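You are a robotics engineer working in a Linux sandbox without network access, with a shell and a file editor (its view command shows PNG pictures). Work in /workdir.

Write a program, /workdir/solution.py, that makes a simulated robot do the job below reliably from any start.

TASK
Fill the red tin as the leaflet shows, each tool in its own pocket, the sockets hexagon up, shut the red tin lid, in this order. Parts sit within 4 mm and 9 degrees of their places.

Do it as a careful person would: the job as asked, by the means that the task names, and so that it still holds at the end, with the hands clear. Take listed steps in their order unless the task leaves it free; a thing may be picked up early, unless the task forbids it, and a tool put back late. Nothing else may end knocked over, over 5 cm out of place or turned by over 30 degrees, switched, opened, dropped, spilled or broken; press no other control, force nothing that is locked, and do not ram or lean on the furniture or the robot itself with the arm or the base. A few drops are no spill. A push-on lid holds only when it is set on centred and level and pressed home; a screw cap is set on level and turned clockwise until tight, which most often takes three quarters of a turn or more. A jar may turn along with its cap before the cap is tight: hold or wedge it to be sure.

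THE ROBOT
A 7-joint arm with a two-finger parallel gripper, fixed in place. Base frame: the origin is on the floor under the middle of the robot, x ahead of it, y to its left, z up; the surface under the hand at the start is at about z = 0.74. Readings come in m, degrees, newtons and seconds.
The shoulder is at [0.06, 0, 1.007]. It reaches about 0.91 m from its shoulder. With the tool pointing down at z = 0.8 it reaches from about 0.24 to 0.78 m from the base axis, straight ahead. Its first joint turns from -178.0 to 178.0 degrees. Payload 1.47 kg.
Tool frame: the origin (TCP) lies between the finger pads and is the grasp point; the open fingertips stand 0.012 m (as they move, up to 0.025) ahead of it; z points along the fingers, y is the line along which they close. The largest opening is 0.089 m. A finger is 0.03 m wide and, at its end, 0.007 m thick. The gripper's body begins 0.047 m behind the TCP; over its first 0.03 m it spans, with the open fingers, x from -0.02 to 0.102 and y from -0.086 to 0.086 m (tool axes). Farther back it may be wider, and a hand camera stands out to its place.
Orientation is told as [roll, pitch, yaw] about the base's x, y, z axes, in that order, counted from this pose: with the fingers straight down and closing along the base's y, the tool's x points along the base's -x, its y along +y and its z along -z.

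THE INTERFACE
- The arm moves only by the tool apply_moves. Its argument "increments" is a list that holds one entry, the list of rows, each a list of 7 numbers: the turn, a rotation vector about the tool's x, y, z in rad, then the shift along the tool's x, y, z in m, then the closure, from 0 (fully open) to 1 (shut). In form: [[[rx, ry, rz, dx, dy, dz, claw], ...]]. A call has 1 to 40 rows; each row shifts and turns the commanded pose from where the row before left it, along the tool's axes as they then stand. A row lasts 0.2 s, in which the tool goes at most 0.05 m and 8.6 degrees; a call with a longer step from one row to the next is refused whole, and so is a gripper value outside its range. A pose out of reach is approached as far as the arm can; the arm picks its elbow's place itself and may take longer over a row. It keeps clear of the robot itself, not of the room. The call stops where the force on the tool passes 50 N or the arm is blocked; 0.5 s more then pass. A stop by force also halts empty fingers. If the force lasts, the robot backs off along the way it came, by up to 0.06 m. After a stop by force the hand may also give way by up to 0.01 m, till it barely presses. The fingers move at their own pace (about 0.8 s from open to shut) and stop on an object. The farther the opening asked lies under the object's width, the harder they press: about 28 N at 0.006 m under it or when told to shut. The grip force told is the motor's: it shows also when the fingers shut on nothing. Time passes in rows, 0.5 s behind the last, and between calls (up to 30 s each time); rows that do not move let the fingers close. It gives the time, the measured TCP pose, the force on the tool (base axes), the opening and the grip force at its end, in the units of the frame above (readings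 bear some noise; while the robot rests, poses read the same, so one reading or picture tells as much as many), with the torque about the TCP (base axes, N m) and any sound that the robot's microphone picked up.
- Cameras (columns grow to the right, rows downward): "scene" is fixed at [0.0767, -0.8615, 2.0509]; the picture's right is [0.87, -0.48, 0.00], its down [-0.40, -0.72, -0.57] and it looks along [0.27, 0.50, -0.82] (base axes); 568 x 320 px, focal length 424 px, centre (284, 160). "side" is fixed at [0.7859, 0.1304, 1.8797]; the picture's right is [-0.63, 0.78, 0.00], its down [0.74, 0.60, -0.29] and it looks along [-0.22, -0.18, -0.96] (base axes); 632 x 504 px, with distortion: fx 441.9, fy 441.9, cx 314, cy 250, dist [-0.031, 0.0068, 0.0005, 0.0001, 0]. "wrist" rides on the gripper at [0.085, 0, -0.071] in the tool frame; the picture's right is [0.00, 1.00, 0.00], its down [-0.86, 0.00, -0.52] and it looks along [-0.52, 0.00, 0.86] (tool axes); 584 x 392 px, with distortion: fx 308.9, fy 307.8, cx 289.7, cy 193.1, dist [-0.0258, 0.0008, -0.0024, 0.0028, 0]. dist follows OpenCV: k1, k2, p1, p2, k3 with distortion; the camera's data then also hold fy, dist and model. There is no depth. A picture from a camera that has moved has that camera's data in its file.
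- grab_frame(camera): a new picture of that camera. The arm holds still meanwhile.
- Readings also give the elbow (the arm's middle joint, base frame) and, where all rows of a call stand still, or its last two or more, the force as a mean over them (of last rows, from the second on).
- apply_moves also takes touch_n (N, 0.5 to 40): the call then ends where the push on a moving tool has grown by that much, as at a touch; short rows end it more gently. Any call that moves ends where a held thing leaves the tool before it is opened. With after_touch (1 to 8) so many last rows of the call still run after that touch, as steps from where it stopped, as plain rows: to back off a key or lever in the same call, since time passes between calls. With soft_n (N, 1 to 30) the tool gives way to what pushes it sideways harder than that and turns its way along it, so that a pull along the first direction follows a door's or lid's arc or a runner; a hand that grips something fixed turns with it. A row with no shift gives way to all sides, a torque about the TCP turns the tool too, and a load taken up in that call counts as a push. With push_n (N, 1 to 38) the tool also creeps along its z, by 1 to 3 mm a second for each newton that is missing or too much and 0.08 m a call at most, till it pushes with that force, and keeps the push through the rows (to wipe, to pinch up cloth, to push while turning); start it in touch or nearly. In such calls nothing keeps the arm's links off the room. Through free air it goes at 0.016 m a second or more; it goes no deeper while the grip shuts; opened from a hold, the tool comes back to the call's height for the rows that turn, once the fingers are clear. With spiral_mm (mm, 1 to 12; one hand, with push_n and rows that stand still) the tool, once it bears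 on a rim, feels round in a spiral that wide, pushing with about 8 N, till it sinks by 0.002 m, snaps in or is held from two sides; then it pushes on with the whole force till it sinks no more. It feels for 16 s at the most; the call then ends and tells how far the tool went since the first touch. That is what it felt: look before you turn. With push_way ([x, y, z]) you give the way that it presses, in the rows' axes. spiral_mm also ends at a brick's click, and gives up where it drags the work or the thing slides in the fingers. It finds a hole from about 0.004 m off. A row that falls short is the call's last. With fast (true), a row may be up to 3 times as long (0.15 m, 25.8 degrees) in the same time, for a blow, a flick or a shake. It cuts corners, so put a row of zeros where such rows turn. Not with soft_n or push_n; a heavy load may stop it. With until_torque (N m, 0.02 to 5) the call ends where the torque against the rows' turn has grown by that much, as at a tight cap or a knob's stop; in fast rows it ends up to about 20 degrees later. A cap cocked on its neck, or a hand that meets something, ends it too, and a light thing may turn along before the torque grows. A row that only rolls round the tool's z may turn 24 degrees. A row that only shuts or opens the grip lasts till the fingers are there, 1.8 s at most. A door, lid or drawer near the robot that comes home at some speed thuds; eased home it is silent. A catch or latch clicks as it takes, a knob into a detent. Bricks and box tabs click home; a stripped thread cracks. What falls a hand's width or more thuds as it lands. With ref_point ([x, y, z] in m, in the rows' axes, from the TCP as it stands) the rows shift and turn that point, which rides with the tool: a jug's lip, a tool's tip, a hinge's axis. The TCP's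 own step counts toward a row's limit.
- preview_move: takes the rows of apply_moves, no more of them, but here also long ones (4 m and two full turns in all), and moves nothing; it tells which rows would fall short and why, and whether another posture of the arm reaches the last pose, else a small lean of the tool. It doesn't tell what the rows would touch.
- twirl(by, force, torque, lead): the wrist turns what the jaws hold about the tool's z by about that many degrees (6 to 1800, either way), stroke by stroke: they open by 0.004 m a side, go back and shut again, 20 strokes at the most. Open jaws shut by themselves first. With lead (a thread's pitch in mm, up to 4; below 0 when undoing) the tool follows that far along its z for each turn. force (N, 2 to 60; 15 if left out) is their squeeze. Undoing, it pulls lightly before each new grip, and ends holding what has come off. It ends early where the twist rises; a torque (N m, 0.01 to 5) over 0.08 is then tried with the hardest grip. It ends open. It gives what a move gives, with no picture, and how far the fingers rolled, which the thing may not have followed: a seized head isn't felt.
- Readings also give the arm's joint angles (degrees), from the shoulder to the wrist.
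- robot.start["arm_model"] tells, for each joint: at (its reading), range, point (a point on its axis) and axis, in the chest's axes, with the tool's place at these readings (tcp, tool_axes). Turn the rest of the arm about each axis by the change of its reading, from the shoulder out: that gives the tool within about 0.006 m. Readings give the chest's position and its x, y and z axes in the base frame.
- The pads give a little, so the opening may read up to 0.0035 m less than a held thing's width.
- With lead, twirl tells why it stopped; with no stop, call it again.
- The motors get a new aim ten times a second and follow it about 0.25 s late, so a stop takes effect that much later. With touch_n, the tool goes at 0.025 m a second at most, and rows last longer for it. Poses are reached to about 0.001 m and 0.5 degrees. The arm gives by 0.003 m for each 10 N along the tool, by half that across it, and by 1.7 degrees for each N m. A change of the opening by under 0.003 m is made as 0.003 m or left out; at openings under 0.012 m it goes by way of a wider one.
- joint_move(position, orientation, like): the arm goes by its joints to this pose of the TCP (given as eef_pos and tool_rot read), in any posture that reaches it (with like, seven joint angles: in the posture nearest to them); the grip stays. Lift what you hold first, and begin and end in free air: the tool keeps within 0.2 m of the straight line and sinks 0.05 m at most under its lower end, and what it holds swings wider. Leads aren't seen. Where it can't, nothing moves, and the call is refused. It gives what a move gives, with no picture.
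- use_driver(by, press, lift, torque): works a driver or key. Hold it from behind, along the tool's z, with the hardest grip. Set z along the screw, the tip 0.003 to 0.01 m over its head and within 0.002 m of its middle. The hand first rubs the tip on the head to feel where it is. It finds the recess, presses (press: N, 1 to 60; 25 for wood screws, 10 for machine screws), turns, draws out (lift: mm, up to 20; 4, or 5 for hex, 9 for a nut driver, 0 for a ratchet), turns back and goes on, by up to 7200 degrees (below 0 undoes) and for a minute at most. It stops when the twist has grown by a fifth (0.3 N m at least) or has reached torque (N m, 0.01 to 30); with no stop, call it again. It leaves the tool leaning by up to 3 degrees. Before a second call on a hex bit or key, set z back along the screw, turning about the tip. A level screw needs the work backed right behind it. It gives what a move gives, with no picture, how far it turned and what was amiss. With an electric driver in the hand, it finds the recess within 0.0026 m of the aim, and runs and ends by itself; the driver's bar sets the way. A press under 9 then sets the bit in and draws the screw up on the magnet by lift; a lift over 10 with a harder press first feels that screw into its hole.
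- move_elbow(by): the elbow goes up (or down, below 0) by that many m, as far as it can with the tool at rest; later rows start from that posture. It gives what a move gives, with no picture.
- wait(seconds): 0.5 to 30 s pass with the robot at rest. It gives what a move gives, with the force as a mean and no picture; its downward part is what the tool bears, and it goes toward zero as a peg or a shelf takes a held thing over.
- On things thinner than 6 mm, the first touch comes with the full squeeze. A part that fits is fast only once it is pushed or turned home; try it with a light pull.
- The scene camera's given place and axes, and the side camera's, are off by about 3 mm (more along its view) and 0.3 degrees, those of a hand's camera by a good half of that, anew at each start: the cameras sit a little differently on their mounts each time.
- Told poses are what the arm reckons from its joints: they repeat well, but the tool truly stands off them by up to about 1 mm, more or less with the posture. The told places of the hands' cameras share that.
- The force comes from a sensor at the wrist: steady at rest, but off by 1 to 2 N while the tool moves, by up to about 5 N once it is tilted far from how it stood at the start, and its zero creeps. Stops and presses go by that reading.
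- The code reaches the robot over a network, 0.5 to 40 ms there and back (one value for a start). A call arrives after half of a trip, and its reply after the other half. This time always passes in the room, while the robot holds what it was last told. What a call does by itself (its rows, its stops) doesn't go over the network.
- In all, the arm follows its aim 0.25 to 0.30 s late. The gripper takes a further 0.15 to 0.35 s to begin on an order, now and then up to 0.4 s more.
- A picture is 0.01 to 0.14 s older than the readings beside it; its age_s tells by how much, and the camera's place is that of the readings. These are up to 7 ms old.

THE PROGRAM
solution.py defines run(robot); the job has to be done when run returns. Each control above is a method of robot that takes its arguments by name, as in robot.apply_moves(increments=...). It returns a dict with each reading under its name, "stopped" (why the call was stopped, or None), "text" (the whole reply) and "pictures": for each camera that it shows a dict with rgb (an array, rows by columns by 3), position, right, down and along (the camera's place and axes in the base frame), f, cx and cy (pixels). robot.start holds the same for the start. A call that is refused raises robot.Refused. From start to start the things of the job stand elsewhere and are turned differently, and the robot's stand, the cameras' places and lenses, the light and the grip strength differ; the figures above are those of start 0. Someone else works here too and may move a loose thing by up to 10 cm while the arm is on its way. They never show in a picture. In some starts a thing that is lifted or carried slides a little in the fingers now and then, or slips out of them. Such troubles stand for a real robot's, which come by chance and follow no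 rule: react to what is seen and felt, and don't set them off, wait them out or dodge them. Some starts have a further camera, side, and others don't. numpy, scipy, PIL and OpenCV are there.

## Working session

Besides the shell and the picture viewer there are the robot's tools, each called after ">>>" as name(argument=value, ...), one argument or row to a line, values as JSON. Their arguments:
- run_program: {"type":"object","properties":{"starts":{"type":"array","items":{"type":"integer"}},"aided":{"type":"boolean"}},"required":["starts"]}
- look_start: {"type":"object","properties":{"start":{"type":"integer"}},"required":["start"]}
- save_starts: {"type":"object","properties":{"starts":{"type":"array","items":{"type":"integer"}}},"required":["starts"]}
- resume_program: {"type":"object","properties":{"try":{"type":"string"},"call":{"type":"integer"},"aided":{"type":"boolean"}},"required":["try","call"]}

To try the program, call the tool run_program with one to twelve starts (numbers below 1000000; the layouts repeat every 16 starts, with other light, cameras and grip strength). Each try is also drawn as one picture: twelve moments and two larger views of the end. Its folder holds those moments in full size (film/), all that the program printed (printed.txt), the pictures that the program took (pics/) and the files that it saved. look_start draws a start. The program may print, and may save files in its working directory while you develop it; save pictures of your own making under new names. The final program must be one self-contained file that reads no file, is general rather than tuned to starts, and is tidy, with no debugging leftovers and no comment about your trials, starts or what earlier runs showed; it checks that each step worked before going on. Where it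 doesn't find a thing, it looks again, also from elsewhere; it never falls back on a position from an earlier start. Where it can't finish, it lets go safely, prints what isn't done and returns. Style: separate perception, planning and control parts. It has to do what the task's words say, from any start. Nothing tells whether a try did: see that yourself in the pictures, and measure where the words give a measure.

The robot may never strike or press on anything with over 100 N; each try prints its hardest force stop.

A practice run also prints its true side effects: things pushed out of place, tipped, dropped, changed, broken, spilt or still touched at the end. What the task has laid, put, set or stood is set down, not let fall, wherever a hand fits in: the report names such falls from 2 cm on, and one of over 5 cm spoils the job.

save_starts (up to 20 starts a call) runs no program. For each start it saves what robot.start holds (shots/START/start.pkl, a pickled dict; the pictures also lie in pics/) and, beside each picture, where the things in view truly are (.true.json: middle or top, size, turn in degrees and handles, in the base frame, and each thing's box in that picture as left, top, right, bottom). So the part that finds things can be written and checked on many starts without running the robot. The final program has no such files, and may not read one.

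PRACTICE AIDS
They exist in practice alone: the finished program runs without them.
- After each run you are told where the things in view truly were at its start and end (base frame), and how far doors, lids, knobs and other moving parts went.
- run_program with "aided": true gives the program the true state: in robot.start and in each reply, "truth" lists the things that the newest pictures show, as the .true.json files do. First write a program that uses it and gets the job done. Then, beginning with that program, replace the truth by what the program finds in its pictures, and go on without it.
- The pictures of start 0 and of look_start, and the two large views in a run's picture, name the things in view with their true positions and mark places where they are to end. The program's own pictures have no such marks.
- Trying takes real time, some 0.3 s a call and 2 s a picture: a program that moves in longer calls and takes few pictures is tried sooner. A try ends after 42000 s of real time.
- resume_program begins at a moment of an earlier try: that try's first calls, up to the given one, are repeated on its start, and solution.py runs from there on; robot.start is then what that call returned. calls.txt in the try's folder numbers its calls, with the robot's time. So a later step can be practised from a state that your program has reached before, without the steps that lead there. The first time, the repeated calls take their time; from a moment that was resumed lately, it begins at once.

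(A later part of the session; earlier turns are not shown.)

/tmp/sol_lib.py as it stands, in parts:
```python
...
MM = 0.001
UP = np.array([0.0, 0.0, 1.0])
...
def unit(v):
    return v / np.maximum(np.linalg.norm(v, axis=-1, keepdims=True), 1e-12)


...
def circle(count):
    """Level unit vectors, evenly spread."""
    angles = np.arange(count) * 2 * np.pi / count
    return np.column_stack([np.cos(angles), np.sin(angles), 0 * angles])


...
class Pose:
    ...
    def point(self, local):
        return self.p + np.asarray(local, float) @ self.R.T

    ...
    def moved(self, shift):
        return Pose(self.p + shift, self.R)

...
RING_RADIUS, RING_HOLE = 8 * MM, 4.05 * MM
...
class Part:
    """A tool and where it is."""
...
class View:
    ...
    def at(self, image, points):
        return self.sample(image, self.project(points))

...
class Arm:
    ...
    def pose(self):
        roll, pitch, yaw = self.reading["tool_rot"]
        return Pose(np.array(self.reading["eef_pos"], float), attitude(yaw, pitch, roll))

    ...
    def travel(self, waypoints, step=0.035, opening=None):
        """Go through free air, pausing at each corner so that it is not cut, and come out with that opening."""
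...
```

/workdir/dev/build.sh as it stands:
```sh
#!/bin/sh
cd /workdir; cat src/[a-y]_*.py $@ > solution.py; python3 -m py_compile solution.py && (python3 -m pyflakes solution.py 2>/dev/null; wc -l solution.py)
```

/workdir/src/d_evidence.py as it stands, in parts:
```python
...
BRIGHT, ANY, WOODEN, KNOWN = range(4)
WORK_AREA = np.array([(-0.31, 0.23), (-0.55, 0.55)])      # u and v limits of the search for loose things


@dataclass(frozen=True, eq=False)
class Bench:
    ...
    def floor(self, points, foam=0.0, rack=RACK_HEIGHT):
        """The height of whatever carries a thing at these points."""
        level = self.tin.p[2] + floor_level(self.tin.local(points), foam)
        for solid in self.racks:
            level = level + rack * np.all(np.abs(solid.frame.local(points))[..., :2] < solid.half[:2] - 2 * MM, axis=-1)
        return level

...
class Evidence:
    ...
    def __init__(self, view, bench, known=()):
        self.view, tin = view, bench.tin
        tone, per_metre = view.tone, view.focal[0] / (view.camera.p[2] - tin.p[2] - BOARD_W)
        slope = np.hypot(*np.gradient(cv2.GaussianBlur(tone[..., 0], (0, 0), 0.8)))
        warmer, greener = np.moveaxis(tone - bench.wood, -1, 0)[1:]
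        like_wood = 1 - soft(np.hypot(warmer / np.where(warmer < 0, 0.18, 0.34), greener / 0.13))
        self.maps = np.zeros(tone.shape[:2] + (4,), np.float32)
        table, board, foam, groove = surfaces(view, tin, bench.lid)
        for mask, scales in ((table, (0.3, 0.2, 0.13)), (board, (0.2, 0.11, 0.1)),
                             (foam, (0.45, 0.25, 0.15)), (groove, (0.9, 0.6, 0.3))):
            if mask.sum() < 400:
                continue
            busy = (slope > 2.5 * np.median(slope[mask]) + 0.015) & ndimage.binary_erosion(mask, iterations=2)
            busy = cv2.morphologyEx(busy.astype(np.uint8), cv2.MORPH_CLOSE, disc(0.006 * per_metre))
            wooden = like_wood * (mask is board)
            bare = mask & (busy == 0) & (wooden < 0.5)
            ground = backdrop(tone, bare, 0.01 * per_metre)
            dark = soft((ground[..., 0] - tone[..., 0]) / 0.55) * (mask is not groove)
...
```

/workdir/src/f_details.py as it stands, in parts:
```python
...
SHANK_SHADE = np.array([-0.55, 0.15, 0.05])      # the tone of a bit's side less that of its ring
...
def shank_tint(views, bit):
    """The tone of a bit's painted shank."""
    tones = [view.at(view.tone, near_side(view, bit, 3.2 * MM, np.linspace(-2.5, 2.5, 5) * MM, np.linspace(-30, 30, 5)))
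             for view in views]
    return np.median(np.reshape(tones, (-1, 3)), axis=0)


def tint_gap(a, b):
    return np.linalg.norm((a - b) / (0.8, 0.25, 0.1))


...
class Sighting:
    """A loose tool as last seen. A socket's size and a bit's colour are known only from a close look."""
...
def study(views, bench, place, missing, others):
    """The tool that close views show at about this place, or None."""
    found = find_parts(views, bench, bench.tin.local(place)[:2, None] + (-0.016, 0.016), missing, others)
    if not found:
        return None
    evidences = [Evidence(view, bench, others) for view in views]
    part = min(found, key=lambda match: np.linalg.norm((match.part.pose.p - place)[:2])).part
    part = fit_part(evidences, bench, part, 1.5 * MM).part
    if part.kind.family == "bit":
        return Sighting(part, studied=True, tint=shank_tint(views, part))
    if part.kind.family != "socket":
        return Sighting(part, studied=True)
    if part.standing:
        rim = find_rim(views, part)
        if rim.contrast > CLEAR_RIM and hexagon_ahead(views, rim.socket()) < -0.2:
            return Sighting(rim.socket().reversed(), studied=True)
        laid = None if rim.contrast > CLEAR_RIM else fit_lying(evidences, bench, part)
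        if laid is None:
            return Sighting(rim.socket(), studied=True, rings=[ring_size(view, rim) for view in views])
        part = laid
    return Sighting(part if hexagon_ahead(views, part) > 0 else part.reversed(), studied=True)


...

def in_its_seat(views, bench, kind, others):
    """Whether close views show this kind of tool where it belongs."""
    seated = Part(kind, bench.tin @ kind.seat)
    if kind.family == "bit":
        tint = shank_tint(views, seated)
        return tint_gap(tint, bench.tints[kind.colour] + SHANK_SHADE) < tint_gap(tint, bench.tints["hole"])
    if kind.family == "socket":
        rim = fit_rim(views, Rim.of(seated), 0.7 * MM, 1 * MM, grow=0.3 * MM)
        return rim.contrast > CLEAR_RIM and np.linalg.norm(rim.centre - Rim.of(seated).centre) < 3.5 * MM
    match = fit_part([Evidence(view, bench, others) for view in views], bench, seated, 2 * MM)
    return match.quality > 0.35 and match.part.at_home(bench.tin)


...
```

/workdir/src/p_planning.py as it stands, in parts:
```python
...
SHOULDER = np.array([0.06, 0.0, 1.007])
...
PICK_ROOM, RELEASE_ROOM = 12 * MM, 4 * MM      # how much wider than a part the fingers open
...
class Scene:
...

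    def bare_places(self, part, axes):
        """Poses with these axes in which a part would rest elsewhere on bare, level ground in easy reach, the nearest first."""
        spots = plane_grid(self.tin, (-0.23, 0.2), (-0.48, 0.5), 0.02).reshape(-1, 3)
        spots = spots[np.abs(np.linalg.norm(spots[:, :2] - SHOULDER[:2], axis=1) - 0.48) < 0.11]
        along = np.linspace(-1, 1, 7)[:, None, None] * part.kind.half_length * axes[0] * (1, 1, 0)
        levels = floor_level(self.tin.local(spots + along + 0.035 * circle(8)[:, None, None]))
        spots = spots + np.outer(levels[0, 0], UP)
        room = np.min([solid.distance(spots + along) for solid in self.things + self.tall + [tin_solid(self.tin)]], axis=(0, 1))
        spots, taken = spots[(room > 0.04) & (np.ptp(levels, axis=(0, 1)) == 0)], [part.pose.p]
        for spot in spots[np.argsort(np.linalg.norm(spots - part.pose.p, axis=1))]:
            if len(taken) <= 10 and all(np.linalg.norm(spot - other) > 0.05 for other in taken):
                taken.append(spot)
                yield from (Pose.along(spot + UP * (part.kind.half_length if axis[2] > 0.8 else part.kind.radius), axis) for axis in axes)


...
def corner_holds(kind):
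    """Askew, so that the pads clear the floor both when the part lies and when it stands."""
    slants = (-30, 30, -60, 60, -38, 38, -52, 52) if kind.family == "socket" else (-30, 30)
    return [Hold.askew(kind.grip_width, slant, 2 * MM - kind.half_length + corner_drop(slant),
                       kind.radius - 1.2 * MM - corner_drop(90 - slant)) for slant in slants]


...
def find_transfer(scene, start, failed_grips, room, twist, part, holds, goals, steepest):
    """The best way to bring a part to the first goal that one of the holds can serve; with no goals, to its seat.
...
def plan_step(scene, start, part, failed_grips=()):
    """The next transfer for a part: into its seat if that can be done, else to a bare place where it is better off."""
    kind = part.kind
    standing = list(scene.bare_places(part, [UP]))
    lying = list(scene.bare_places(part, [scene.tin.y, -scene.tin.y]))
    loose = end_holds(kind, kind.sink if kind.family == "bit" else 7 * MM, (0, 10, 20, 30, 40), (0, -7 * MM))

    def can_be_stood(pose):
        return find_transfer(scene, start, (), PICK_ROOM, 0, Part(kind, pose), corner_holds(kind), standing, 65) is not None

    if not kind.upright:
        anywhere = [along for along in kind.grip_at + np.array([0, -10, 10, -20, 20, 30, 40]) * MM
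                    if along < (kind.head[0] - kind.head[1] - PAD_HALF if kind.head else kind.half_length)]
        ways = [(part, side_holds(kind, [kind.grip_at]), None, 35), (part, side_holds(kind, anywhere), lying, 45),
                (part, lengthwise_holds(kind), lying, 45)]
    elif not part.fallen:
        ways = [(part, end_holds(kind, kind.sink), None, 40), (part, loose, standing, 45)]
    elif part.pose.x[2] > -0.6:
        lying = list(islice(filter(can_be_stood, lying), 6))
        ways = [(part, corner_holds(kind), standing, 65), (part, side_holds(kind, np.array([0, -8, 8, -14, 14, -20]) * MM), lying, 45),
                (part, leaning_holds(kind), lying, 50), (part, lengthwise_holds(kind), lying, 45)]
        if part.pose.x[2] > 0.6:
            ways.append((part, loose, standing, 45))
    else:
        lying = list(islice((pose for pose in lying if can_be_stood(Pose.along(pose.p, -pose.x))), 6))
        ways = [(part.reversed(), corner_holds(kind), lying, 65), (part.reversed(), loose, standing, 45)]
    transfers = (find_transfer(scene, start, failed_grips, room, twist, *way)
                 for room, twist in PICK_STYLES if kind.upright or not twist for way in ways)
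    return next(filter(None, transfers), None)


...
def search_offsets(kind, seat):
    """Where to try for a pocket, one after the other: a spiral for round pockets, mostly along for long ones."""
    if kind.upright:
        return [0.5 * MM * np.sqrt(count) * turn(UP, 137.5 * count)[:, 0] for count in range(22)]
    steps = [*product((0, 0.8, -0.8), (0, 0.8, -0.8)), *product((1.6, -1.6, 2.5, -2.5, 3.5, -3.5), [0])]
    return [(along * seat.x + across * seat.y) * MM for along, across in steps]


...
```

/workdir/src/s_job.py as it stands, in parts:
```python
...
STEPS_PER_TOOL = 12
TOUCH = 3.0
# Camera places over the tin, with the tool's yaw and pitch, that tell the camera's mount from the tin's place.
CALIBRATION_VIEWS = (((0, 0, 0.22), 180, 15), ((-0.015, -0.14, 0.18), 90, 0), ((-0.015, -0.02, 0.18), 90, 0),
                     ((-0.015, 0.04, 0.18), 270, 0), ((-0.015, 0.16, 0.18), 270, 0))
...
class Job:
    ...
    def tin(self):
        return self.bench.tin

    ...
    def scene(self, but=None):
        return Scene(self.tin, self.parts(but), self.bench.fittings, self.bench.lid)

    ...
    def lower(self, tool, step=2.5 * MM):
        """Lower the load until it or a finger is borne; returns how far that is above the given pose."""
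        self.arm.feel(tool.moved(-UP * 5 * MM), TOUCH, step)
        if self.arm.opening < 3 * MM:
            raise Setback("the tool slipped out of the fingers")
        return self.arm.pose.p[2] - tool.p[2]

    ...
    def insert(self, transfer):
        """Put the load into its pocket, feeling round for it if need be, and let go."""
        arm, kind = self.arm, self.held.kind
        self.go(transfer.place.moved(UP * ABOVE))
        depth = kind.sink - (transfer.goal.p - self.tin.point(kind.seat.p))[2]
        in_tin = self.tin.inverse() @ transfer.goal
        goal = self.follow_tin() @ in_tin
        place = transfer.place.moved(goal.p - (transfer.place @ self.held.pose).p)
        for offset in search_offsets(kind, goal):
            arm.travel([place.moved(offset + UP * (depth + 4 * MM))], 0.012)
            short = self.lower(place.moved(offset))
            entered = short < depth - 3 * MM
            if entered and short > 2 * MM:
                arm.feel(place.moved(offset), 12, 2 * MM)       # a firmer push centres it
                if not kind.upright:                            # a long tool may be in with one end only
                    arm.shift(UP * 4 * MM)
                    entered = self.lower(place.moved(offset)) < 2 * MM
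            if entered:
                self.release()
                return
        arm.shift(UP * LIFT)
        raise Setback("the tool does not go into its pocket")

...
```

```bash
cd /workdir && grep -n "bare_places" src/*.py | cut -c1-140; sed -n 1,22p src/p_planning.py; python3 - <<'E'
def sub(p,a,b):
    s=open(p).read(); assert s.count(a)==1,(p,a,s.count(a)); open(p,'w').write(s.replace(a,b))
f='src/f_details.py'
sub(f,'''def in_its_seat(views''','''def lies_across(views, tin, bit_kind):
    """Whether something lies over a bit's pocket: it then crosses a circle round it at the same place in all views."""
    around = tin.point(bit_kind.seat.p * (1, 1, 0) + UP * bit_kind.radius + 1.5 * RING_RADIUS * circle(48))
    unlike = []
    for view in views:
        tone = view.at(view.tone, around)
        off = (tone - np.median(tone, axis=0)) / FOAM_SCATTER
        off[:, 0] = np.maximum(off[:, 0], 0)
        unlike.append(np.linalg.norm(off, axis=1) * (view.at(view.free, around) > 0.5))
    return len(views) > 1 and ndimage.uniform_filter1d(np.min(unlike, axis=0), 3, mode="wrap").max() > 1


def in_its_seat(views''')
sub(f,'''        return tint_gap(tint, bench.tints[kind.colour] + SHANK_SHADE) < tint_gap(tint, bench.tints["hole"])
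''','''        filled = tint_gap(tint, bench.tints[kind.colour] + SHANK_SHADE) < tint_gap(tint, bench.tints["hole"])
        return filled and not lies_across(views, bench.tin, kind)
''')
sub(f,'''    if part.kind.family == "bit":
        return Sighting(part, studied=True, tint=shank_tint(views, part))
''','''    if part.kind.family == "bit":
        sunk = bench.floor(part.pose.p) + part.kind.radius - part.pose.p[2]
        if 0 < sunk < 2 * MM and not part.standing:
            part = replace(part, pose=part.pose.moved(UP * sunk))
        return Sighting(part, studied=True, tint=shank_tint(views, part))
''')
f='src/d_evidence.py'
sub(f,'(foam, (0.45, 0.25, 0.15))','(foam, FOAM_SCATTER)')
sub(f,'''search for loose things
''','''search for loose things
FOAM_SCATTER = (0.45, 0.25, 0.15)                         # how far the tone of bare foam varies
''')
f='src/p_planning.py'
sub(f,'''    def bare_places(self, part, axes):
        """Poses with these axes in which a part would rest elsewhere on bare, level ground in easy reach, the nearest first."""''','''    def bare_places(self, part, axes, count=10):
        """Poses with these axes in which a part would rest at so many other bare, level places in easy reach, the nearest first."""''')
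sub(f,'if len(taken) <= 10 and','if len(taken) <= count and')
sub(f,'''    lying = list(scene.bare_places(part, [scene.tin.y, -scene.tin.y]))
    loose''','''    lying_anywhere = list(scene.bare_places(part, [scene.tin.y, -scene.tin.y], 60))
    lying = lying_anywhere[:20]
    loose''')
sub(f,'''        return find_transfer(scene, start, (), PICK_ROOM, 0, Part(kind, pose), corner_holds(kind), standing, 65) is not None
''','''        laid = Part(kind, pose)
        return find_transfer(scene, start, (), PICK_ROOM, 0, laid, corner_holds(kind), scene.bare_places(laid, [UP]), 65) is not None
''')
sub(f,'filter(can_be_stood, lying), 6))','filter(can_be_stood, lying_anywhere), 6))')
sub(f,'(pose for pose in lying if can_be_stood','(pose for pose in lying_anywhere if can_be_stood')
f='src/s_job.py'
sub(f,'''TOUCH = 3.0
''','''TOUCH = 3.0
STRAY = 0.5 * MM        # the arm strays outward by this much as it goes down
''')
sub(f,'''        place = transfer.place.moved(goal.p - (transfer.place @ self.held.pose).p)
        for offset in search_offsets(kind, goal):
            arm.travel([place.moved(offset + UP * (depth + 4 * MM))], 0.012)
            short = self.lower(place.moved(offset))
            entered = short < depth - 3 * MM
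''','''        outward = unit((goal.p - SHOULDER) * (1, 1, 0))
        place = transfer.place.moved(goal.p - (transfer.place @ self.held.pose).p - STRAY * outward)
        for offset in search_offsets(kind, goal):
            hover = place.moved(offset + UP * (depth + 4 * MM))
            clear = arm.aim.moved(UP * max(hover.p[2] - arm.aim.p[2], 0))       # dragged over the foam, it would turn in the fingers
            arm.travel([clear, hover], 0.012)
            short = self.lower(place.moved(offset))
            entered = short < depth - (5 if kind.family == "bit" else 3) * MM
''')
E
dev/build.sh; python3 dev/lint.py; time python3 dev/t_nop.py | grep -v picks
```

```text
src/p_planning.py:170:    def bare_places(self, part, axes):
src/p_planning.py:328:    standing = list(scene.bare_places(part, [UP]))
src/p_planning.py:329:    lying = list(scene.bare_places(part, [scene.tin.y, -scene.tin.y]))
src/p_planning.py:420:    for goal in scene.bare_places(part, [UP if part.standing else part.pose.x]):
# ======================================================================================
# Planning: reach, clearance, grips and routes
# ======================================================================================

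SHOULDER = np.array([0.06, 0.0, 1.007])
UPPER_ARM, FOREARM = np.array([0.0525, 0.293]), np.array([0.0775, 0.3425])     # offset, length
WRIST_OFFSET, WRIST_LENGTH, LONGEST_SPAN = 0.076, 0.247, 0.640
TRAVEL_W = 26 * MM          # hand and load travel above this level, over all that stands on the board
PICK_ROOM, RELEASE_ROOM = 12 * MM, 4 * MM      # how much wider than a part the fingers open
# How much wider than a part the fingers open, and how far askew they stand to it: from plain to awkward.
PICK_STYLES = ((PICK_ROOM, 0), (6 * MM, 0), (9 * MM, 7), (12 * MM, 14), (18 * MM, 25), (4 * MM, 0), (5 * MM, 7))
APPROACH, LIFT, ABOVE = 32 * MM, 30 * MM, 20 * MM      # straight stretches before and after a grip, and before a release
HOVER = 5 * MM              # the fingertips come in this high over a part that they are to drag


def posture(tools, spare=0.0):
    """For each tool pose: the joint angles with the elbow up, the wrist's place, and whether the arm gets there.

    `spare` keeps that many degrees more from the postures in which the arm would swing its elbow aside.
    """
    p, R = np.array([t.p for t in tools]), np.array([t.R for t in tools])
    x, z = R[..., 0], R[..., 2]
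2152 solution.py
unused ['_', 'run']
undefined set()
longest line 138
(-37.7, -130.5, 3.2)
  plan [86.57  0.    0.57]
(-37.7, -130.5, 3.5)
  plan [86.57  0.    0.  ]
(-25.6, -130.5, 2.9)
  plan [178.28   4.28   0.  ]
3.5
  plan [84.29  0.    0.  ]
3.0
  plan [84.29  0.    0.  ]
2.5
  plan [174.29   0.     0.  ]
2.0
  plan None
real	0m12.149s
user	0m12.219s
sys	0m0.098s
```

```bash
cd /workdir && cat dev/build.sh && cat dev/spy.py && wc -l src/* && diff -r src src_038 | head -150
```

```text
#!/bin/sh
cd /workdir; cat src/[a-y]_*.py $@ > solution.py; python3 -m py_compile solution.py && (python3 -m pyflakes solution.py 2>/dev/null; wc -l solution.py)


# ---- development wrapper
import pickle,sys,inspect,time as _time
np.set_printoptions(precision=1,suppress=True,linewidth=200)
PIC_LIMIT=225
LOG=open('log.txt','w'); SPY=[None]
NUM={'twenty-two':22,'nineteen':19,'seventeen':17,'fifteen':15,'fourteen':14,'thirteen':13,'twelve':12,'eleven':11,'ten':10}
def kind_of(name):
    w=name.split()
    if 'leaflet' in name: return None
    if 'socket' in name: return next(k for k in SOCKETS if int(k.name[:2])==NUM[w[0]])
    if w[-1]=='bit': return next(k for k in BITS if k.colour==w[0])
    if w[-1]=='ratchet': return RATCHETS[w[0]=='small']
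    if w[-1]=='extension': return EXTENSIONS[w[0]=='short']
def say(*a): print('##',*a,file=LOG); LOG.flush()
def where():
    names=[f.function for f in inspect.stack(0)]
    return next((n for n in ('check_seat','check_tin','study','survey','pick_up','insert','get_bearings','shut_lid') if n in names),'other').replace('_','')
class Spy:
    def __init__(s,robot):
        s.r=robot; s.start=robot.start; s.Refused=robot.Refused; s.truth={}; s.n=0; s.last=robot.start; s.take(robot.start); s.calls=0; s.kind='none'; s.job=None
    def take(s,d):
        for t in d.get('truth') or []: s.truth[t['name']]=dict(t,seen=s.n)
    def __getattr__(s,name):
        def call(**kw):
            if s.n>=PIC_LIMIT: raise Stop()
            d=getattr(s.r,name)(**kw); s.calls+=1
            if name=='grab_frame':
                s.n+=1; s.take(d); p=dict(d['pictures'][kw['camera']]); p.update(truth=dict(s.truth),n=s.n,width=s.last['gripper_width'],eef_pos=s.last['eef_pos'],tool_rot=s.last['tool_rot'],call=s.calls)
                j=s.job; p['parts']=[(q.kind.name,q.pose.p,q.pose.x) for q in j.parts()]; p['held']=j.held and (j.held.kind.name,j.held.pose.p,j.held.pose.x)
                tag=s.kind+'_'+where(); pickle.dump(p,open(f'{s.n:03d}_{tag}.pkl','wb')); print(s.calls,'pic',s.n,tag,file=LOG)
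            else:
                s.last=d
                extra={k:v for k,v in d.items() if k not in ('stopped','text','time','eef_pos','tool_rot','contact_force','wrist_torque','gripper_width','grip_force','joint angles','elbow','chest position','chest axes','truth','pictures','arm_model','mean force') and not k.startswith('joints allow')}
                print(s.calls,name[:5],len(kw.get('increments',[[]])[0]),{k:v for k,v in kw.items() if k not in('increments','position','orientation','like')} or '','t',d['time'],d['eef_pos'],d['tool_rot'],'F',d['contact_force'],'w',d['gripper_width'],d['grip_force'],np.round(d['joint angles']).astype(int).tolist(),(d['stopped'] or '')[:70],extra or '',file=LOG)
            LOG.flush()
            return d
        return call
def _desc(p):
    j=SPY[0].job; s='%s %s ax %s'%(p.kind.name,j.tin.local(p.pose.p)*1e3,np.round(p.pose.x,2).tolist())
    T=[(np.linalg.norm(np.array(t['centre'])-p.pose.p),n,t) for n,t in SPY[0].truth.items() if kind_of(n)]
    if T:
        _,n,t=min(T,key=lambda x:x[0]); s+=' | true %s e %s yaw %s tilt %s'%(kind_of(n).name,(p.pose.p-t['centre'])*1e3,t['yaw'],t['tilt'])
    return s
def _after(owner,name,report):
    inner=getattr(owner,name) if owner else globals()[name]
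    def outer(*a,**k):
        t=_time.process_time(); r=inner(*a,**k)
        try: line=report(r,*a)
        except Exception as e: line='REPORT FAILED %r'%e
        if line: say(name,line,'(%.0fs)'%(_time.process_time()-t) if _time.process_time()-t>4 else '')
        return r
    setattr(owner,name,outer) if owner else globals().__setitem__(name,outer)
def _setback(s,*a): Exception.__init__(s,*a); say('SETBACK',SPY[0].kind,*a,'call',SPY[0].calls,'pic',SPY[0].n,[f.function for f in inspect.stack(0)[1:5]])
Setback.__init__=_setback
_put=Job.put_away
def _put2(s,k): SPY[0].kind=k.name.replace(' ','')[:9]; _put(s,k)
Job.put_away=_put2
def _dump(r,s):
    b=s.bench; pickle.dump((s.arm.mount,b.tin.p,b.tin.R,b.wood,b.tints,[(f.frame.p,f.frame.R,f.half) for f in b.fittings]),open('cal.pickle','wb'))
    return '%d loose, %d missing, rough: %s'%(len(s.loose),len(s.missing),'; '.join(x.part.kind.name[:9]+str(np.round(s.tin.local(x.part.pose.p)[:2]*1e3).astype(int)) for x in s.loose if not x.studied))
_after(Job,'survey',_dump)
_after(None,'calibrate',lambda r,*a:'mount %s tin %s misfit %.2f'%(r[0]*1e3,r[1].p*1e3,r[2]))
_after(Job,'feel_foam',lambda r,*a:str(r))
_after(None,'study',lambda r,v,b,place,*a:'%d views '%len(v)+('NOTHING at %s'%(b.tin.local(place)*1e3) if r is None else _desc(r.part)+' '+' '.join('%.1f/%.1f'%(d*1e3,w**-.5*1e3) for d,w in r.rings)))
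_after(None,'confirm',lambda r,v,b,s,*a:('' if r else 'REFUTED ')+_desc(s.part)+' '+' '.join('%.1f/%.1f'%(d*1e3,w**-.5*1e3) for d,w in s.rings[-1:]))
_after(None,'plan_step',lambda r,sc,st,p,*a:'NOPLAN '+_desc(p) if r is None else '%s %s pick %s place %s w %.1f o %.1f goal %s'%('SEAT' if r.to_seat else 'VIA',p.kind.name,angles_of(r.pick.R).round(),angles_of(r.place.R).round(),r.width*1e3,r.opening*1e3,sc.tin.local(r.goal.p)*1e3))
_after(Job,'lower',lambda r,*a:'short %.1f'%(r*1e3))
_after(None,'relocate_tin',lambda r,v,t,*a:str((r.p-t.p)*1e3))
_after(None,'in_its_seat',lambda r,v,b,k,*a:('' if r else 'NOTSEATED ')+where()+' '+_desc(Part(k,b.tin@k.seat)))
_after(None,'lid_angle',lambda r,*a:str(r)); _after(None,'press_lid',lambda r,*a:str(r))
_init=Job.__init__
def _init2(s,r): _init(s,r); SPY[0].job=s
Job.__init__=_init2
_run=run
class Stop(BaseException): pass
def run(robot):
    SPY[0]=Spy(robot)
    try: _run(SPY[0])
    except Stop: say('CUT OFF')
    except Exception:
        import traceback; say('CRASH',traceback.format_exc()[-900:].replace('\n',' | '))
    say('CPU',round(_time.process_time())); say('END',SPY[0].calls,'calls',SPY[0].n,'pics',SPY[0].last['time'],'s')
_after(None,'plan_drag',lambda r,sc,st,p,*a:'NODRAG '+_desc(p) if r is None else 'DRAG %s tool %s pull %s'%(_desc(p),angles_of(r[0].R).round(),r[1]*1e3))
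   139 src/a_geometry.py
   181 src/b_kit.py
   187 src/c_views.py
   184 src/d_evidence.py
   206 src/e_parts.py
   227 src/f_details.py
   456 src/p_planning.py
    99 src/r_arm.py
   393 src/s_job.py
    80 src/t_lid.py
  2152 total
diff -r src/d_evidence.py src_038/d_evidence.py
7d6
< FOAM_SCATTER = (0.45, 0.25, 0.15)                         # how far the tone of bare foam varies
109c108
<                              (foam, FOAM_SCATTER), (groove, (0.9, 0.6, 0.3))):
---
>                              (foam, (0.45, 0.25, 0.15)), (groove, (0.9, 0.6, 0.3))):
diff -r src/f_details.py src_038/f_details.py
160,162d159
<         sunk = bench.floor(part.pose.p) + part.kind.radius - part.pose.p[2]
<         if 0 < sunk < 2 * MM and not part.standing:
<             part = replace(part, pose=part.pose.moved(UP * sunk))
191,202d187
< def lies_across(views, tin, bit_kind):
<     """Whether something lies over a bit's pocket: it then crosses a circle round it at the same place in all views."""
<     around = tin.point(bit_kind.seat.p * (1, 1, 0) + UP * bit_kind.radius + 1.5 * RING_RADIUS * circle(48))
<     unlike = []
<     for view in views:
<         tone = view.at(view.tone, around)
<         off = (tone - np.median(tone, axis=0)) / FOAM_SCATTER
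<         off[:, 0] = np.maximum(off[:, 0], 0)
<         unlike.append(np.linalg.norm(off, axis=1) * (view.at(view.free, around) > 0.5))
<     return len(views) > 1 and ndimage.uniform_filter1d(np.min(unlike, axis=0), 3, mode="wrap").max() > 1
< 
< 
208,209c193
<         filled = tint_gap(tint, bench.tints[kind.colour] + SHANK_SHADE) < tint_gap(tint, bench.tints["hole"])
<         return filled and not lies_across(views, bench.tin, kind)
---
>         return tint_gap(tint, bench.tints[kind.colour] + SHANK_SHADE) < tint_gap(tint, bench.tints["hole"])
diff -r src/p_planning.py src_038/p_planning.py
170,171c170,171
<     def bare_places(self, part, axes, count=10):
<         """Poses with these axes in which a part would rest at so many other bare, level places in easy reach, the nearest first."""
---
>     def bare_places(self, part, axes):
>         """Poses with these axes in which a part would rest elsewhere on bare, level ground in easy reach, the nearest first."""
180c180
<             if len(taken) <= count and all(np.linalg.norm(spot - other) > 0.05 for other in taken):
---
>             if len(taken) <= 10 and all(np.linalg.norm(spot - other) > 0.05 for other in taken):
329,330c329
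<     lying_anywhere = list(scene.bare_places(part, [scene.tin.y, -scene.tin.y], 60))
<     lying = lying_anywhere[:20]
---
>     lying = list(scene.bare_places(part, [scene.tin.y, -scene.tin.y]))
334,335c333
<         laid = Part(kind, pose)
<         return find_transfer(scene, start, (), PICK_ROOM, 0, laid, corner_holds(kind), scene.bare_places(laid, [UP]), 65) is not None
---
>         return find_transfer(scene, start, (), PICK_ROOM, 0, Part(kind, pose), corner_holds(kind), standing, 65) is not None
345c343
<         lying = list(islice(filter(can_be_stood, lying_anywhere), 6))
---
>         lying = list(islice(filter(can_be_stood, lying), 6))
351c349
<         lying = list(islice((pose for pose in lying_anywhere if can_be_stood(Pose.along(pose.p, -pose.x))), 6))
---
>         lying = list(islice((pose for pose in lying if can_be_stood(Pose.along(pose.p, -pose.x))), 6))
diff -r src/s_job.py src_038/s_job.py
8d7
< STRAY = 0.5 * MM        # the arm strays outward by this much as it goes down
257,258c256
<         outward = unit((goal.p - SHOULDER) * (1, 1, 0))
<         place = transfer.place.moved(goal.p - (transfer.place @ self.held.pose).p - STRAY * outward)
---
>         place = transfer.place.moved(goal.p - (transfer.place @ self.held.pose).p)
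260,262c258
<             hover = place.moved(offset + UP * (depth + 4 * MM))
<             clear = arm.aim.moved(UP * max(hover.p[2] - arm.aim.p[2], 0))       # dragged over the foam, it would turn in the fingers
<             arm.travel([clear, hover], 0.012)
---
>             arm.travel([place.moved(offset + UP * (depth + 4 * MM))], 0.012)
264c260
<             entered = short < depth - (5 if kind.family == "bit" else 3) * MM
---
>             entered = short < depth - 3 * MM
```

```bash
cd /workdir && sed -i 's/^PIC_LIMIT=225/PIC_LIMIT=600/' dev/spy.py && dev/build.sh dev/spy.py && cat src/s_job.py && df -h /workdir | tail -1
```

```text
2237 solution.py
# ======================================================================================
# Control: the job
# ======================================================================================

HOME = Pose(np.array([0.52, 0.0, 1.12]), attitude(180, 20))
STEPS_PER_TOOL = 12
TOUCH = 3.0
STRAY = 0.5 * MM        # the arm strays outward by this much as it goes down
# Camera places over the tin, with the tool's yaw and pitch, that tell the camera's mount from the tin's place.
CALIBRATION_VIEWS = (((0, 0, 0.22), 180, 15), ((-0.015, -0.14, 0.18), 90, 0), ((-0.015, -0.02, 0.18), 90, 0),
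                     ((-0.015, 0.04, 0.18), 270, 0), ((-0.015, 0.16, 0.18), 270, 0))
SURVEY_PLACES = [(0.14, 0.24), (0.14, 0.42), (-0.03, 0.44), (-0.03, 0.22), (0.04, 0.07), (0.04, -0.07), (-0.03, -0.22),
                 (-0.03, -0.44), (0.14, -0.24), (0.14, -0.42)] + [(-0.2, v) for v in (-0.44, -0.22, 0, 0.22, 0.44)]


class Job:
    """Keeps track of where the tools are and brings them into the tin one by one."""

    def __init__(self, robot):
        self.arm = Arm(robot)
        self.bench = None
        self.loose, self.seated = [], set()
        self.held = None            # the part between the fingers, in the tool's frame
        self.vain_surveys = 0

    @property
    def tin(self):
        return self.bench.tin

    @property
    def missing(self):
        return [kind for kind in LEAFLET_ORDER if kind not in self.seated]

    def parts(self, but=None):
        """All tools whose places are known, but for one sighting or seated kind."""
        seated = [Part(kind, self.tin @ kind.seat) for kind in LEAFLET_ORDER if kind in self.seated and kind is not but]
        return [sighting.part for sighting in self.loose if sighting is not but] + seated

    def scene(self, but=None):
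        return Scene(self.tin, self.parts(but), self.bench.fittings, self.bench.lid)

    # ---------------------------------------------------------------------- moving about

    def go(self, goal, scene=None, opening=None):
        """Travel to a tool pose, the empty fingers opening as given on the way."""
        arm, scene = self.arm, scene or self.scene()
        final = arm.opening if opening is None else opening
        if self.held is None and 25 < arm.swivel < 70:
            arm.raise_elbow()
        way = scene.route(arm.aim, goal, {arm.opening, final}, self.held)
        if self.held is None and (way is None or arm.swivel > 35):
            arm.travel(scene.route(arm.aim, HOME, [arm.opening]) or [arm.aim.moved(UP * 0.12)])
            arm.unwind(HOME)
            way = scene.route(HOME, goal, [final])
        if way is None:
            raise Setback("there is no clear way for the arm")
        arm.travel(way, opening=opening)

    def look_at(self, target, directions, distance, count=1):
        """So many views of a place, from the first directions that the camera can get to and that lie well apart."""
        views, taken, scene = [], [], self.scene()
        for direction in directions:
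            if len(views) < count and all(angle_between(direction, other) > 17 for other in taken):
                tool = scene.lookout(target, direction, distance, self.arm.aim)
                if tool is not None:
                    with suppress(Setback):
                        self.go(tool, scene, FULL_OPENING)
                        views.append(self.arm.look())
                        taken.append(direction)
        return views

    def look_closely(self, sighting):
        """Views from round a standing part, or across and along a lying one; from new sides after a failed grip."""
        part, anew = sighting.part, turn(UP, 20 * len(sighting.failed_grips))
        if part.standing:
            directions = sight_lines(anew @ self.tin.x, (100, 180, -100, 45, -45, 140, -140, 0))
            return self.look_at(part.pose.p + UP * 0.01, directions, 0.165, 3)
        directions = sight_lines(anew @ part.pose.y, (0, 90, 180, 270, 45, 135, 225, 315))
        return self.look_at(part.pose.p, directions, 0.21 if part.kind.half_length > 0.05 else 0.165, 4)

    def look_into_tin(self, place, distance):
        return self.look_at(self.tin.point(place), sight_lines(self.tin.x, (-140, 70, 140, -70, 180), 0.6), distance, 2)

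    # ---------------------------------------------------------------------- finding things

    def get_bearings(self):
        """Find the tin, and measure its place together with the hand camera's mount."""
        arm = self.arm
        arm.set_opening(FULL_OPENING)
        for shift in ((0, 0, 0), (0, -0.15, 0), (0, 0.15, 0), (-0.08, -0.3, 0), (-0.08, 0.3, 0), (0.04, 0, -0.06)):
            arm.unwind(HOME.moved(shift))
            tin = find_tin(arm.look())
            if tin is None:
                continue
            self.bench, views = Bench(tin), []
            for camera, yaw, pitch in CALIBRATION_VIEWS:
                axes = tin.R @ attitude(yaw, pitch)
                with suppress(Setback):
                    self.go(Pose(tin.point(camera) - axes @ CAMERA_MOUNT, axes))
                    views.append(arm.look())
            _, tin, misfit = calibrate(views, tin)
            if misfit < 0.6:
                self.bench = Bench(tin)
                arm.mount, tin, _ = calibrate(views, tin, self.feel_foam())
                self.bench = Bench(tin, tints=foam_tints([View(v.picture, v.opening, arm.mount) for v in views], tin))
                return
        raise Setback("the tin was not found")

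    def feel_foam(self):
        """The foam's height by touch, or None if nothing is felt about where it was seen."""
        spot = Pose(self.tin.point((0, -0.045, fingertip_reach(0))), self.tin.R @ attitude(270))
        self.go(spot.moved(UP * 0.03), opening=0)
        self.arm.shift(-UP * 0.02)
        left = self.arm.feel(spot.moved(-UP * 6 * MM), TOUCH, 2 * MM)
        height = self.arm.pose.p[2] - fingertip_reach(0)
        self.arm.shift(UP * 0.04)
        return height if 0 < left < 12 * MM else None

    def follow_tin(self):
        """The tin's frame as it is seen from here. If the tin has been nudged, that is its place from now on."""
        marks = [index for index, colour in enumerate([None] * len(SOCKETS) + list(RING_TABLE))
                 if all(other.colour != colour for other in self.seated)]
        seen = relocate_tin(self.arm.look(), self.tin, marks)
        if np.linalg.norm((seen.p - self.tin.p)[:2]) > 1.6 * MM:
            self.bench = replace(self.bench, tin=Pose(np.r_[seen.p[:2], self.tin.p[2]], seen.R))
        return seen

    def survey(self):
        """Look over the whole table for tools that are not accounted for; each time from other places."""
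        offset = 0.06 * circle(3)[self.vain_surveys % 3] * (self.vain_surveys > 0)
        height = 0.3 - 0.03 * self.vain_surveys
        directions = [UP] + sight_lines(-self.tin.x, (0, 60, -60), 0.3)
        views = [view for u, v in SURVEY_PLACES
                 for view in self.look_at(self.tin.point((u, v, TABLE_W)) + offset, directions, height)]
        if not self.bench.fittings:
            self.bench = replace(self.bench, wood=wood_tone(views, self.tin))
            self.bench = replace(self.bench, fittings=find_fittings([Evidence(view, self.bench) for view in views], self.tin))
        found = find_parts(views, self.bench, WORK_AREA, self.missing, self.parts())
        self.loose += [Sighting(match.part) for match in found]

    def study(self, sighting):
        """Replace a sighting by what a close look shows there."""
        views = self.look_closely(sighting)
        self.loose.remove(sighting)
        closer = study(views, self.bench, sighting.part.pose.p, self.missing, self.parts()) if views else None
        if closer:
            self.loose.append(replace(closer, failed_grips=sighting.failed_grips))

    def study_all(self, wanted):
        for sighting in sorted(self.loose, key=lambda s: s.part.pose.p[1]):
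            if wanted(sighting.part) and not sighting.studied:
                self.study(sighting)

    def take_stock(self, kind):
        """The missing kinds that this one could be mistaken for, and close sightings of them."""
        def alike(other):
            return other is kind or (kind.upright and other.family == kind.family)

        kinds, surveyed = list(filter(alike, self.missing)), False
        while True:
            self.study_all(lambda part: alike(part.kind))
            sightings = [sighting for sighting in self.loose if alike(sighting.part.kind)]
            if len([s for s in sightings if len(s.failed_grips) < 4]) >= len(kinds):
                self.vain_surveys = 0
                return kinds, sightings
            self.vain_surveys += surveyed
            if self.vain_surveys >= 4:
                return kinds, sightings
            if self.vain_surveys == 1:
                self.study_all(lambda part: True)       # it may have been taken for a tool of another family
            if self.vain_surveys == 2:
                self.clear_behind_lid(kind)
                self.loose = [s for s in self.loose if s.given_up]
            self.survey()
            surveyed = True

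    # ---------------------------------------------------------------------- handling a tool

    def pick_up(self, sighting, transfer):
        """Take the part; False if the last look before the grip gives reason to think again."""
        arm, seen_at = self.arm, sighting.part.pose.p
        self.go(transfer.pick.moved(-transfer.pick.z * APPROACH), self.scene(sighting), transfer.opening)
        if not confirm(arm.look(), self.bench, sighting, self.parts(sighting)):
            raise Setback("the tool is no longer where it was seen")
        if transfer.to_seat and self.choose(transfer.part.kind) is not sighting:
            return False
        shift = sighting.part.pose.p - seen_at
        if arm.feel(transfer.pick.moved(shift), TOUCH, 4 * MM) > 2.5 * MM:
            raise Setback("the fingers met something on their way to the tool")
        if transfer.part.kind.family == "bit" and not transfer.part.standing:
            self.skim_ground()
        arm.set_opening(0)
        slack = 1.5 * MM if transfer.to_seat else 0.55 * transfer.width if in_groove(self.tin, seen_at) else 4 * MM
        if abs(arm.opening - transfer.width) > slack:
            arm.set_opening(transfer.opening)
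            raise Setback("the fingers did not close on the tool as they should")
        self.held = gripped(transfer.part.kind, arm.pose.inverse() @ transfer.part.pose.moved(shift))
        self.loose.remove(sighting)
        arm.shift(UP * LIFT)
        return True

    def skim_ground(self):
        """Bring the fingertips right down to the ground, so that they get under a thin part's middle."""
        planned = self.arm.aim
        if not self.arm.feel(planned.moved(-UP * 5 * MM), TOUCH, 1.5 * MM):
            self.arm.travel([planned])

    def draw_out(self, sighting):
        """Press the closed fingertips on a lying part and draw it into the open. False if there is no way to."""
        arm, part = self.arm, sighting.part
        drag = plan_drag(self.scene(sighting), HOME, part)
        if drag is None:
            return False
        touch, pull = drag
        with suppress(Setback):
            self.go(touch.moved(UP * HOVER - touch.z * APPROACH), opening=0)
            if arm.feel(touch.moved(UP * HOVER), TOUCH, 4 * MM) < 2 * MM:
                stages = int(np.linalg.norm(pull) / (10 * MM)) + 1
                for _ in range(stages):
                    arm.feel(Pose(np.r_[arm.aim.p[:2], touch.p[2] - 10 * MM], touch.R), TOUCH, 1.5 * MM)
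                    arm.shift(-UP * 1.5 * MM)
                    arm.feel(arm.aim.moved(pull / stages), 15, 4 * MM)
                    arm.shift(UP * 2.5 * MM)
                part = Part(part.kind, part.pose.moved((arm.pose.p - touch.p) * (0.85, 0.85, 0)))
            arm.shift(UP * HOVER - touch.z * APPROACH)
        self.loose.remove(sighting)
        self.loose.append(Sighting(part))
        return True

    def lower(self, tool, step=2.5 * MM):
        """Lower the load until it or a finger is borne; returns how far that is above the given pose."""
        self.arm.feel(tool.moved(-UP * 5 * MM), TOUCH, step)
        if self.arm.opening < 3 * MM:
            raise Setback("the tool slipped out of the fingers")
        return self.arm.pose.p[2] - tool.p[2]

    def release(self):
        part, self.held = Part(self.held.kind, self.arm.pose @ self.held.pose), None
        self.arm.set_opening(self.arm.opening + RELEASE_ROOM)
        self.arm.shift(UP * 0.035)
        return part

    def set_down(self, place):
        """Set the load down on bare ground; it will be looked at afresh."""
        self.go(place.moved(UP * ABOVE))
        self.arm.shift(UP * (8 * MM - ABOVE))
        self.lower(place, 2 * MM)
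        self.loose.append(Sighting(self.release()))

    def insert(self, transfer):
        """Put the load into its pocket, feeling round for it if need be, and let go."""
        arm, kind = self.arm, self.held.kind
        self.go(transfer.place.moved(UP * ABOVE))
        depth = kind.sink - (transfer.goal.p - self.tin.point(kind.seat.p))[2]
        in_tin = self.tin.inverse() @ transfer.goal
        goal = self.follow_tin() @ in_tin
        outward = unit((goal.p - SHOULDER) * (1, 1, 0))
        place = transfer.place.moved(goal.p - (transfer.place @ self.held.pose).p - STRAY * outward)
        for offset in search_offsets(kind, goal):
            hover = place.moved(offset + UP * (depth + 4 * MM))
            clear = arm.aim.moved(UP * max(hover.p[2] - arm.aim.p[2], 0))       # dragged over the foam, it would turn in the fingers
            arm.travel([clear, hover], 0.012)
            short = self.lower(place.moved(offset))
            entered = short < depth - (5 if kind.family == "bit" else 3) * MM
            if entered and short > 2 * MM:
                arm.feel(place.moved(offset), 12, 2 * MM)       # a firmer push centres it
                if not kind.upright:                            # a long tool may be in with one end only
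                    arm.shift(UP * 4 * MM)
                    entered = self.lower(place.moved(offset)) < 2 * MM
            if entered:
                self.release()
                return
        arm.shift(UP * LIFT)
        raise Setback("the tool does not go into its pocket")

    def check_seat(self, kind):
        """Look into a pocket and note whether its tool is there."""
        views = self.look_into_tin(kind.seat.p, 0.21 if kind.half_length > 0.05 else 0.18)
        self.seated.discard(kind)
        if views and in_its_seat(views, self.bench, kind, self.parts()):
            self.seated.add(kind)
        return kind in self.seated

    def let_go(self):
        """After a setback: set down what is still held, on bare ground if it can be, and lift the hand clear."""
        arm = self.arm
        if self.held is not None and arm.opening > 3 * MM:
            with suppress(Setback):
                part = Part(self.held.kind, arm.pose @ self.held.pose)
                place = next(iter(refuges(self.scene(), arm.aim, part, arm.opening)), None)
                if place is not None:
                    self.set_down(place)
        if self.held is not None and arm.opening > 3 * MM:
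            with suppress(Setback):
                self.lower(Pose(np.r_[arm.aim.p[:2], self.tin.p[2] + TABLE_W], arm.aim.R))
                self.loose.append(Sighting(self.release()))
        if self.held is not None:
            self.loose, self.held = [], None        # what fell may have knocked others over: all are sought anew
        with suppress(Setback):
            arm.shift(UP * max(self.tin.p[2] + 0.07 - arm.aim.p[2], 0))

    def choose(self, kind):
        """The sighting to handle next for the sake of this kind. Fallen sockets are stood up before any is sized."""
        kinds, sightings = self.take_stock(kind)
        fallen = [s for s in sightings if kind.family == "socket" and s.part.fallen and not s.given_up]
        return fallen[0] if fallen else identify(sightings, kinds, self.bench).get(kind)

    def carry_out(self, sighting, transfer):
        """Make one transfer; True if the part may now be in its pocket."""
        try:
            if not self.pick_up(sighting, transfer):
                return False
            if transfer.to_seat:
                self.insert(transfer)
            else:
                self.set_down(transfer.place)
            return transfer.to_seat
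        except Setback:
            sighting.studied = False
            sighting.failed_grips.append(transfer.pick)
            lost_at_seat = self.held is not None and np.linalg.norm(self.arm.pose.p - transfer.place.p) < 0.05
            self.let_go()
            return lost_at_seat and transfer.to_seat

    def move_on(self, sighting, part):
        """Make the next move with a part; True if it may now be in its pocket."""
        self.study_all(lambda other: np.linalg.norm(other.pose.p - part.pose.p) < 0.05 and other.kind.upright)
        transfer = plan_step(self.scene(sighting), HOME, part, sighting.failed_grips)
        if not part.standing and (transfer is None or len(sighting.failed_grips) == 2) and self.draw_out(sighting):
            return False
        sighting.out_of_reach = transfer is None
        return transfer is not None and self.carry_out(sighting, transfer)

    def clear_behind_lid(self, kind):
        """Stand the lid up, bring out the tools of this kind that it hid or hemmed in, and lay it back."""
        def hidden(part):
            return behind_lid(self.tin, part)

        if turn_lid(self, LID_UPRIGHT):
            self.loose = [s for s in self.loose if not hidden(s.part)]
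            directions = [UP] + sight_lines(self.tin.x, (90, -90, 0), 0.45)
            views = [view for v in (-0.11, 0, 0.11)
                     for view in self.look_at(self.tin.point((0.17, v, BOARD_W)), directions, 0.26, 2)]
            found = find_parts(views, self.bench, BEHIND_LID, [kind], self.parts())
            self.loose += [Sighting(match.part) for match in found if hidden(match.part)]
            for _ in range(STEPS_PER_TOOL):
                self.study_all(hidden)
                sighting = next((s for s in self.loose if hidden(s.part) and not s.given_up), None)
                if sighting is not None:
                    self.move_on(sighting, sighting.part)
        if not turn_lid(self, LID_OPEN):
            raise Setback("the lid could not be laid back")

    def put_away(self, kind):
        """Bring one tool into its pocket, by way of as many other moves as that takes."""
        for sighting in self.loose:
            sighting.out_of_reach = False
        for _ in range(STEPS_PER_TOOL):
            sighting = self.choose(kind)
            if sighting is None or sighting.given_up:
                return
            part = sighting.part if sighting.part.fallen else Part(kind, sighting.part.pose)
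            if part.kind is kind and part.at_home(self.tin):
                self.loose.remove(sighting)
                self.seated.add(kind)
                return
            if self.move_on(sighting, part) and self.check_seat(kind):
                return
            if sighting.out_of_reach and behind_lid(self.tin, part):
                self.clear_behind_lid(kind)

    def fill(self):
        """Go through the leaflet's steps, then over the tin, and make up for what is amiss."""
        for _ in range(2):
            for step in LEAFLET_STEPS:
                for kind in step * 2:       # what was hemmed in at first may be free once the others have gone
                    if kind not in self.seated:
                        self.put_away(kind)
            self.check_tin()
            if not self.missing:
                return
            self.loose, self.vain_surveys = [], 0

    def check_tin(self):
        """Look over the whole tin, and more closely into each pocket that does not seem to hold its tool."""
        for middle in (-0.08, 0.08):
            views = self.look_into_tin((0, middle, 0), 0.23)
            for kind in LEAFLET_ORDER:
                if (kind.seat.p[1] > 0) == (middle > 0):
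                    if kind not in self.seated or not views or not in_its_seat(views, self.bench, kind, self.parts(kind)):
                        self.check_seat(kind)


/dev/vda        252G  8.8G   73G  11% /
```

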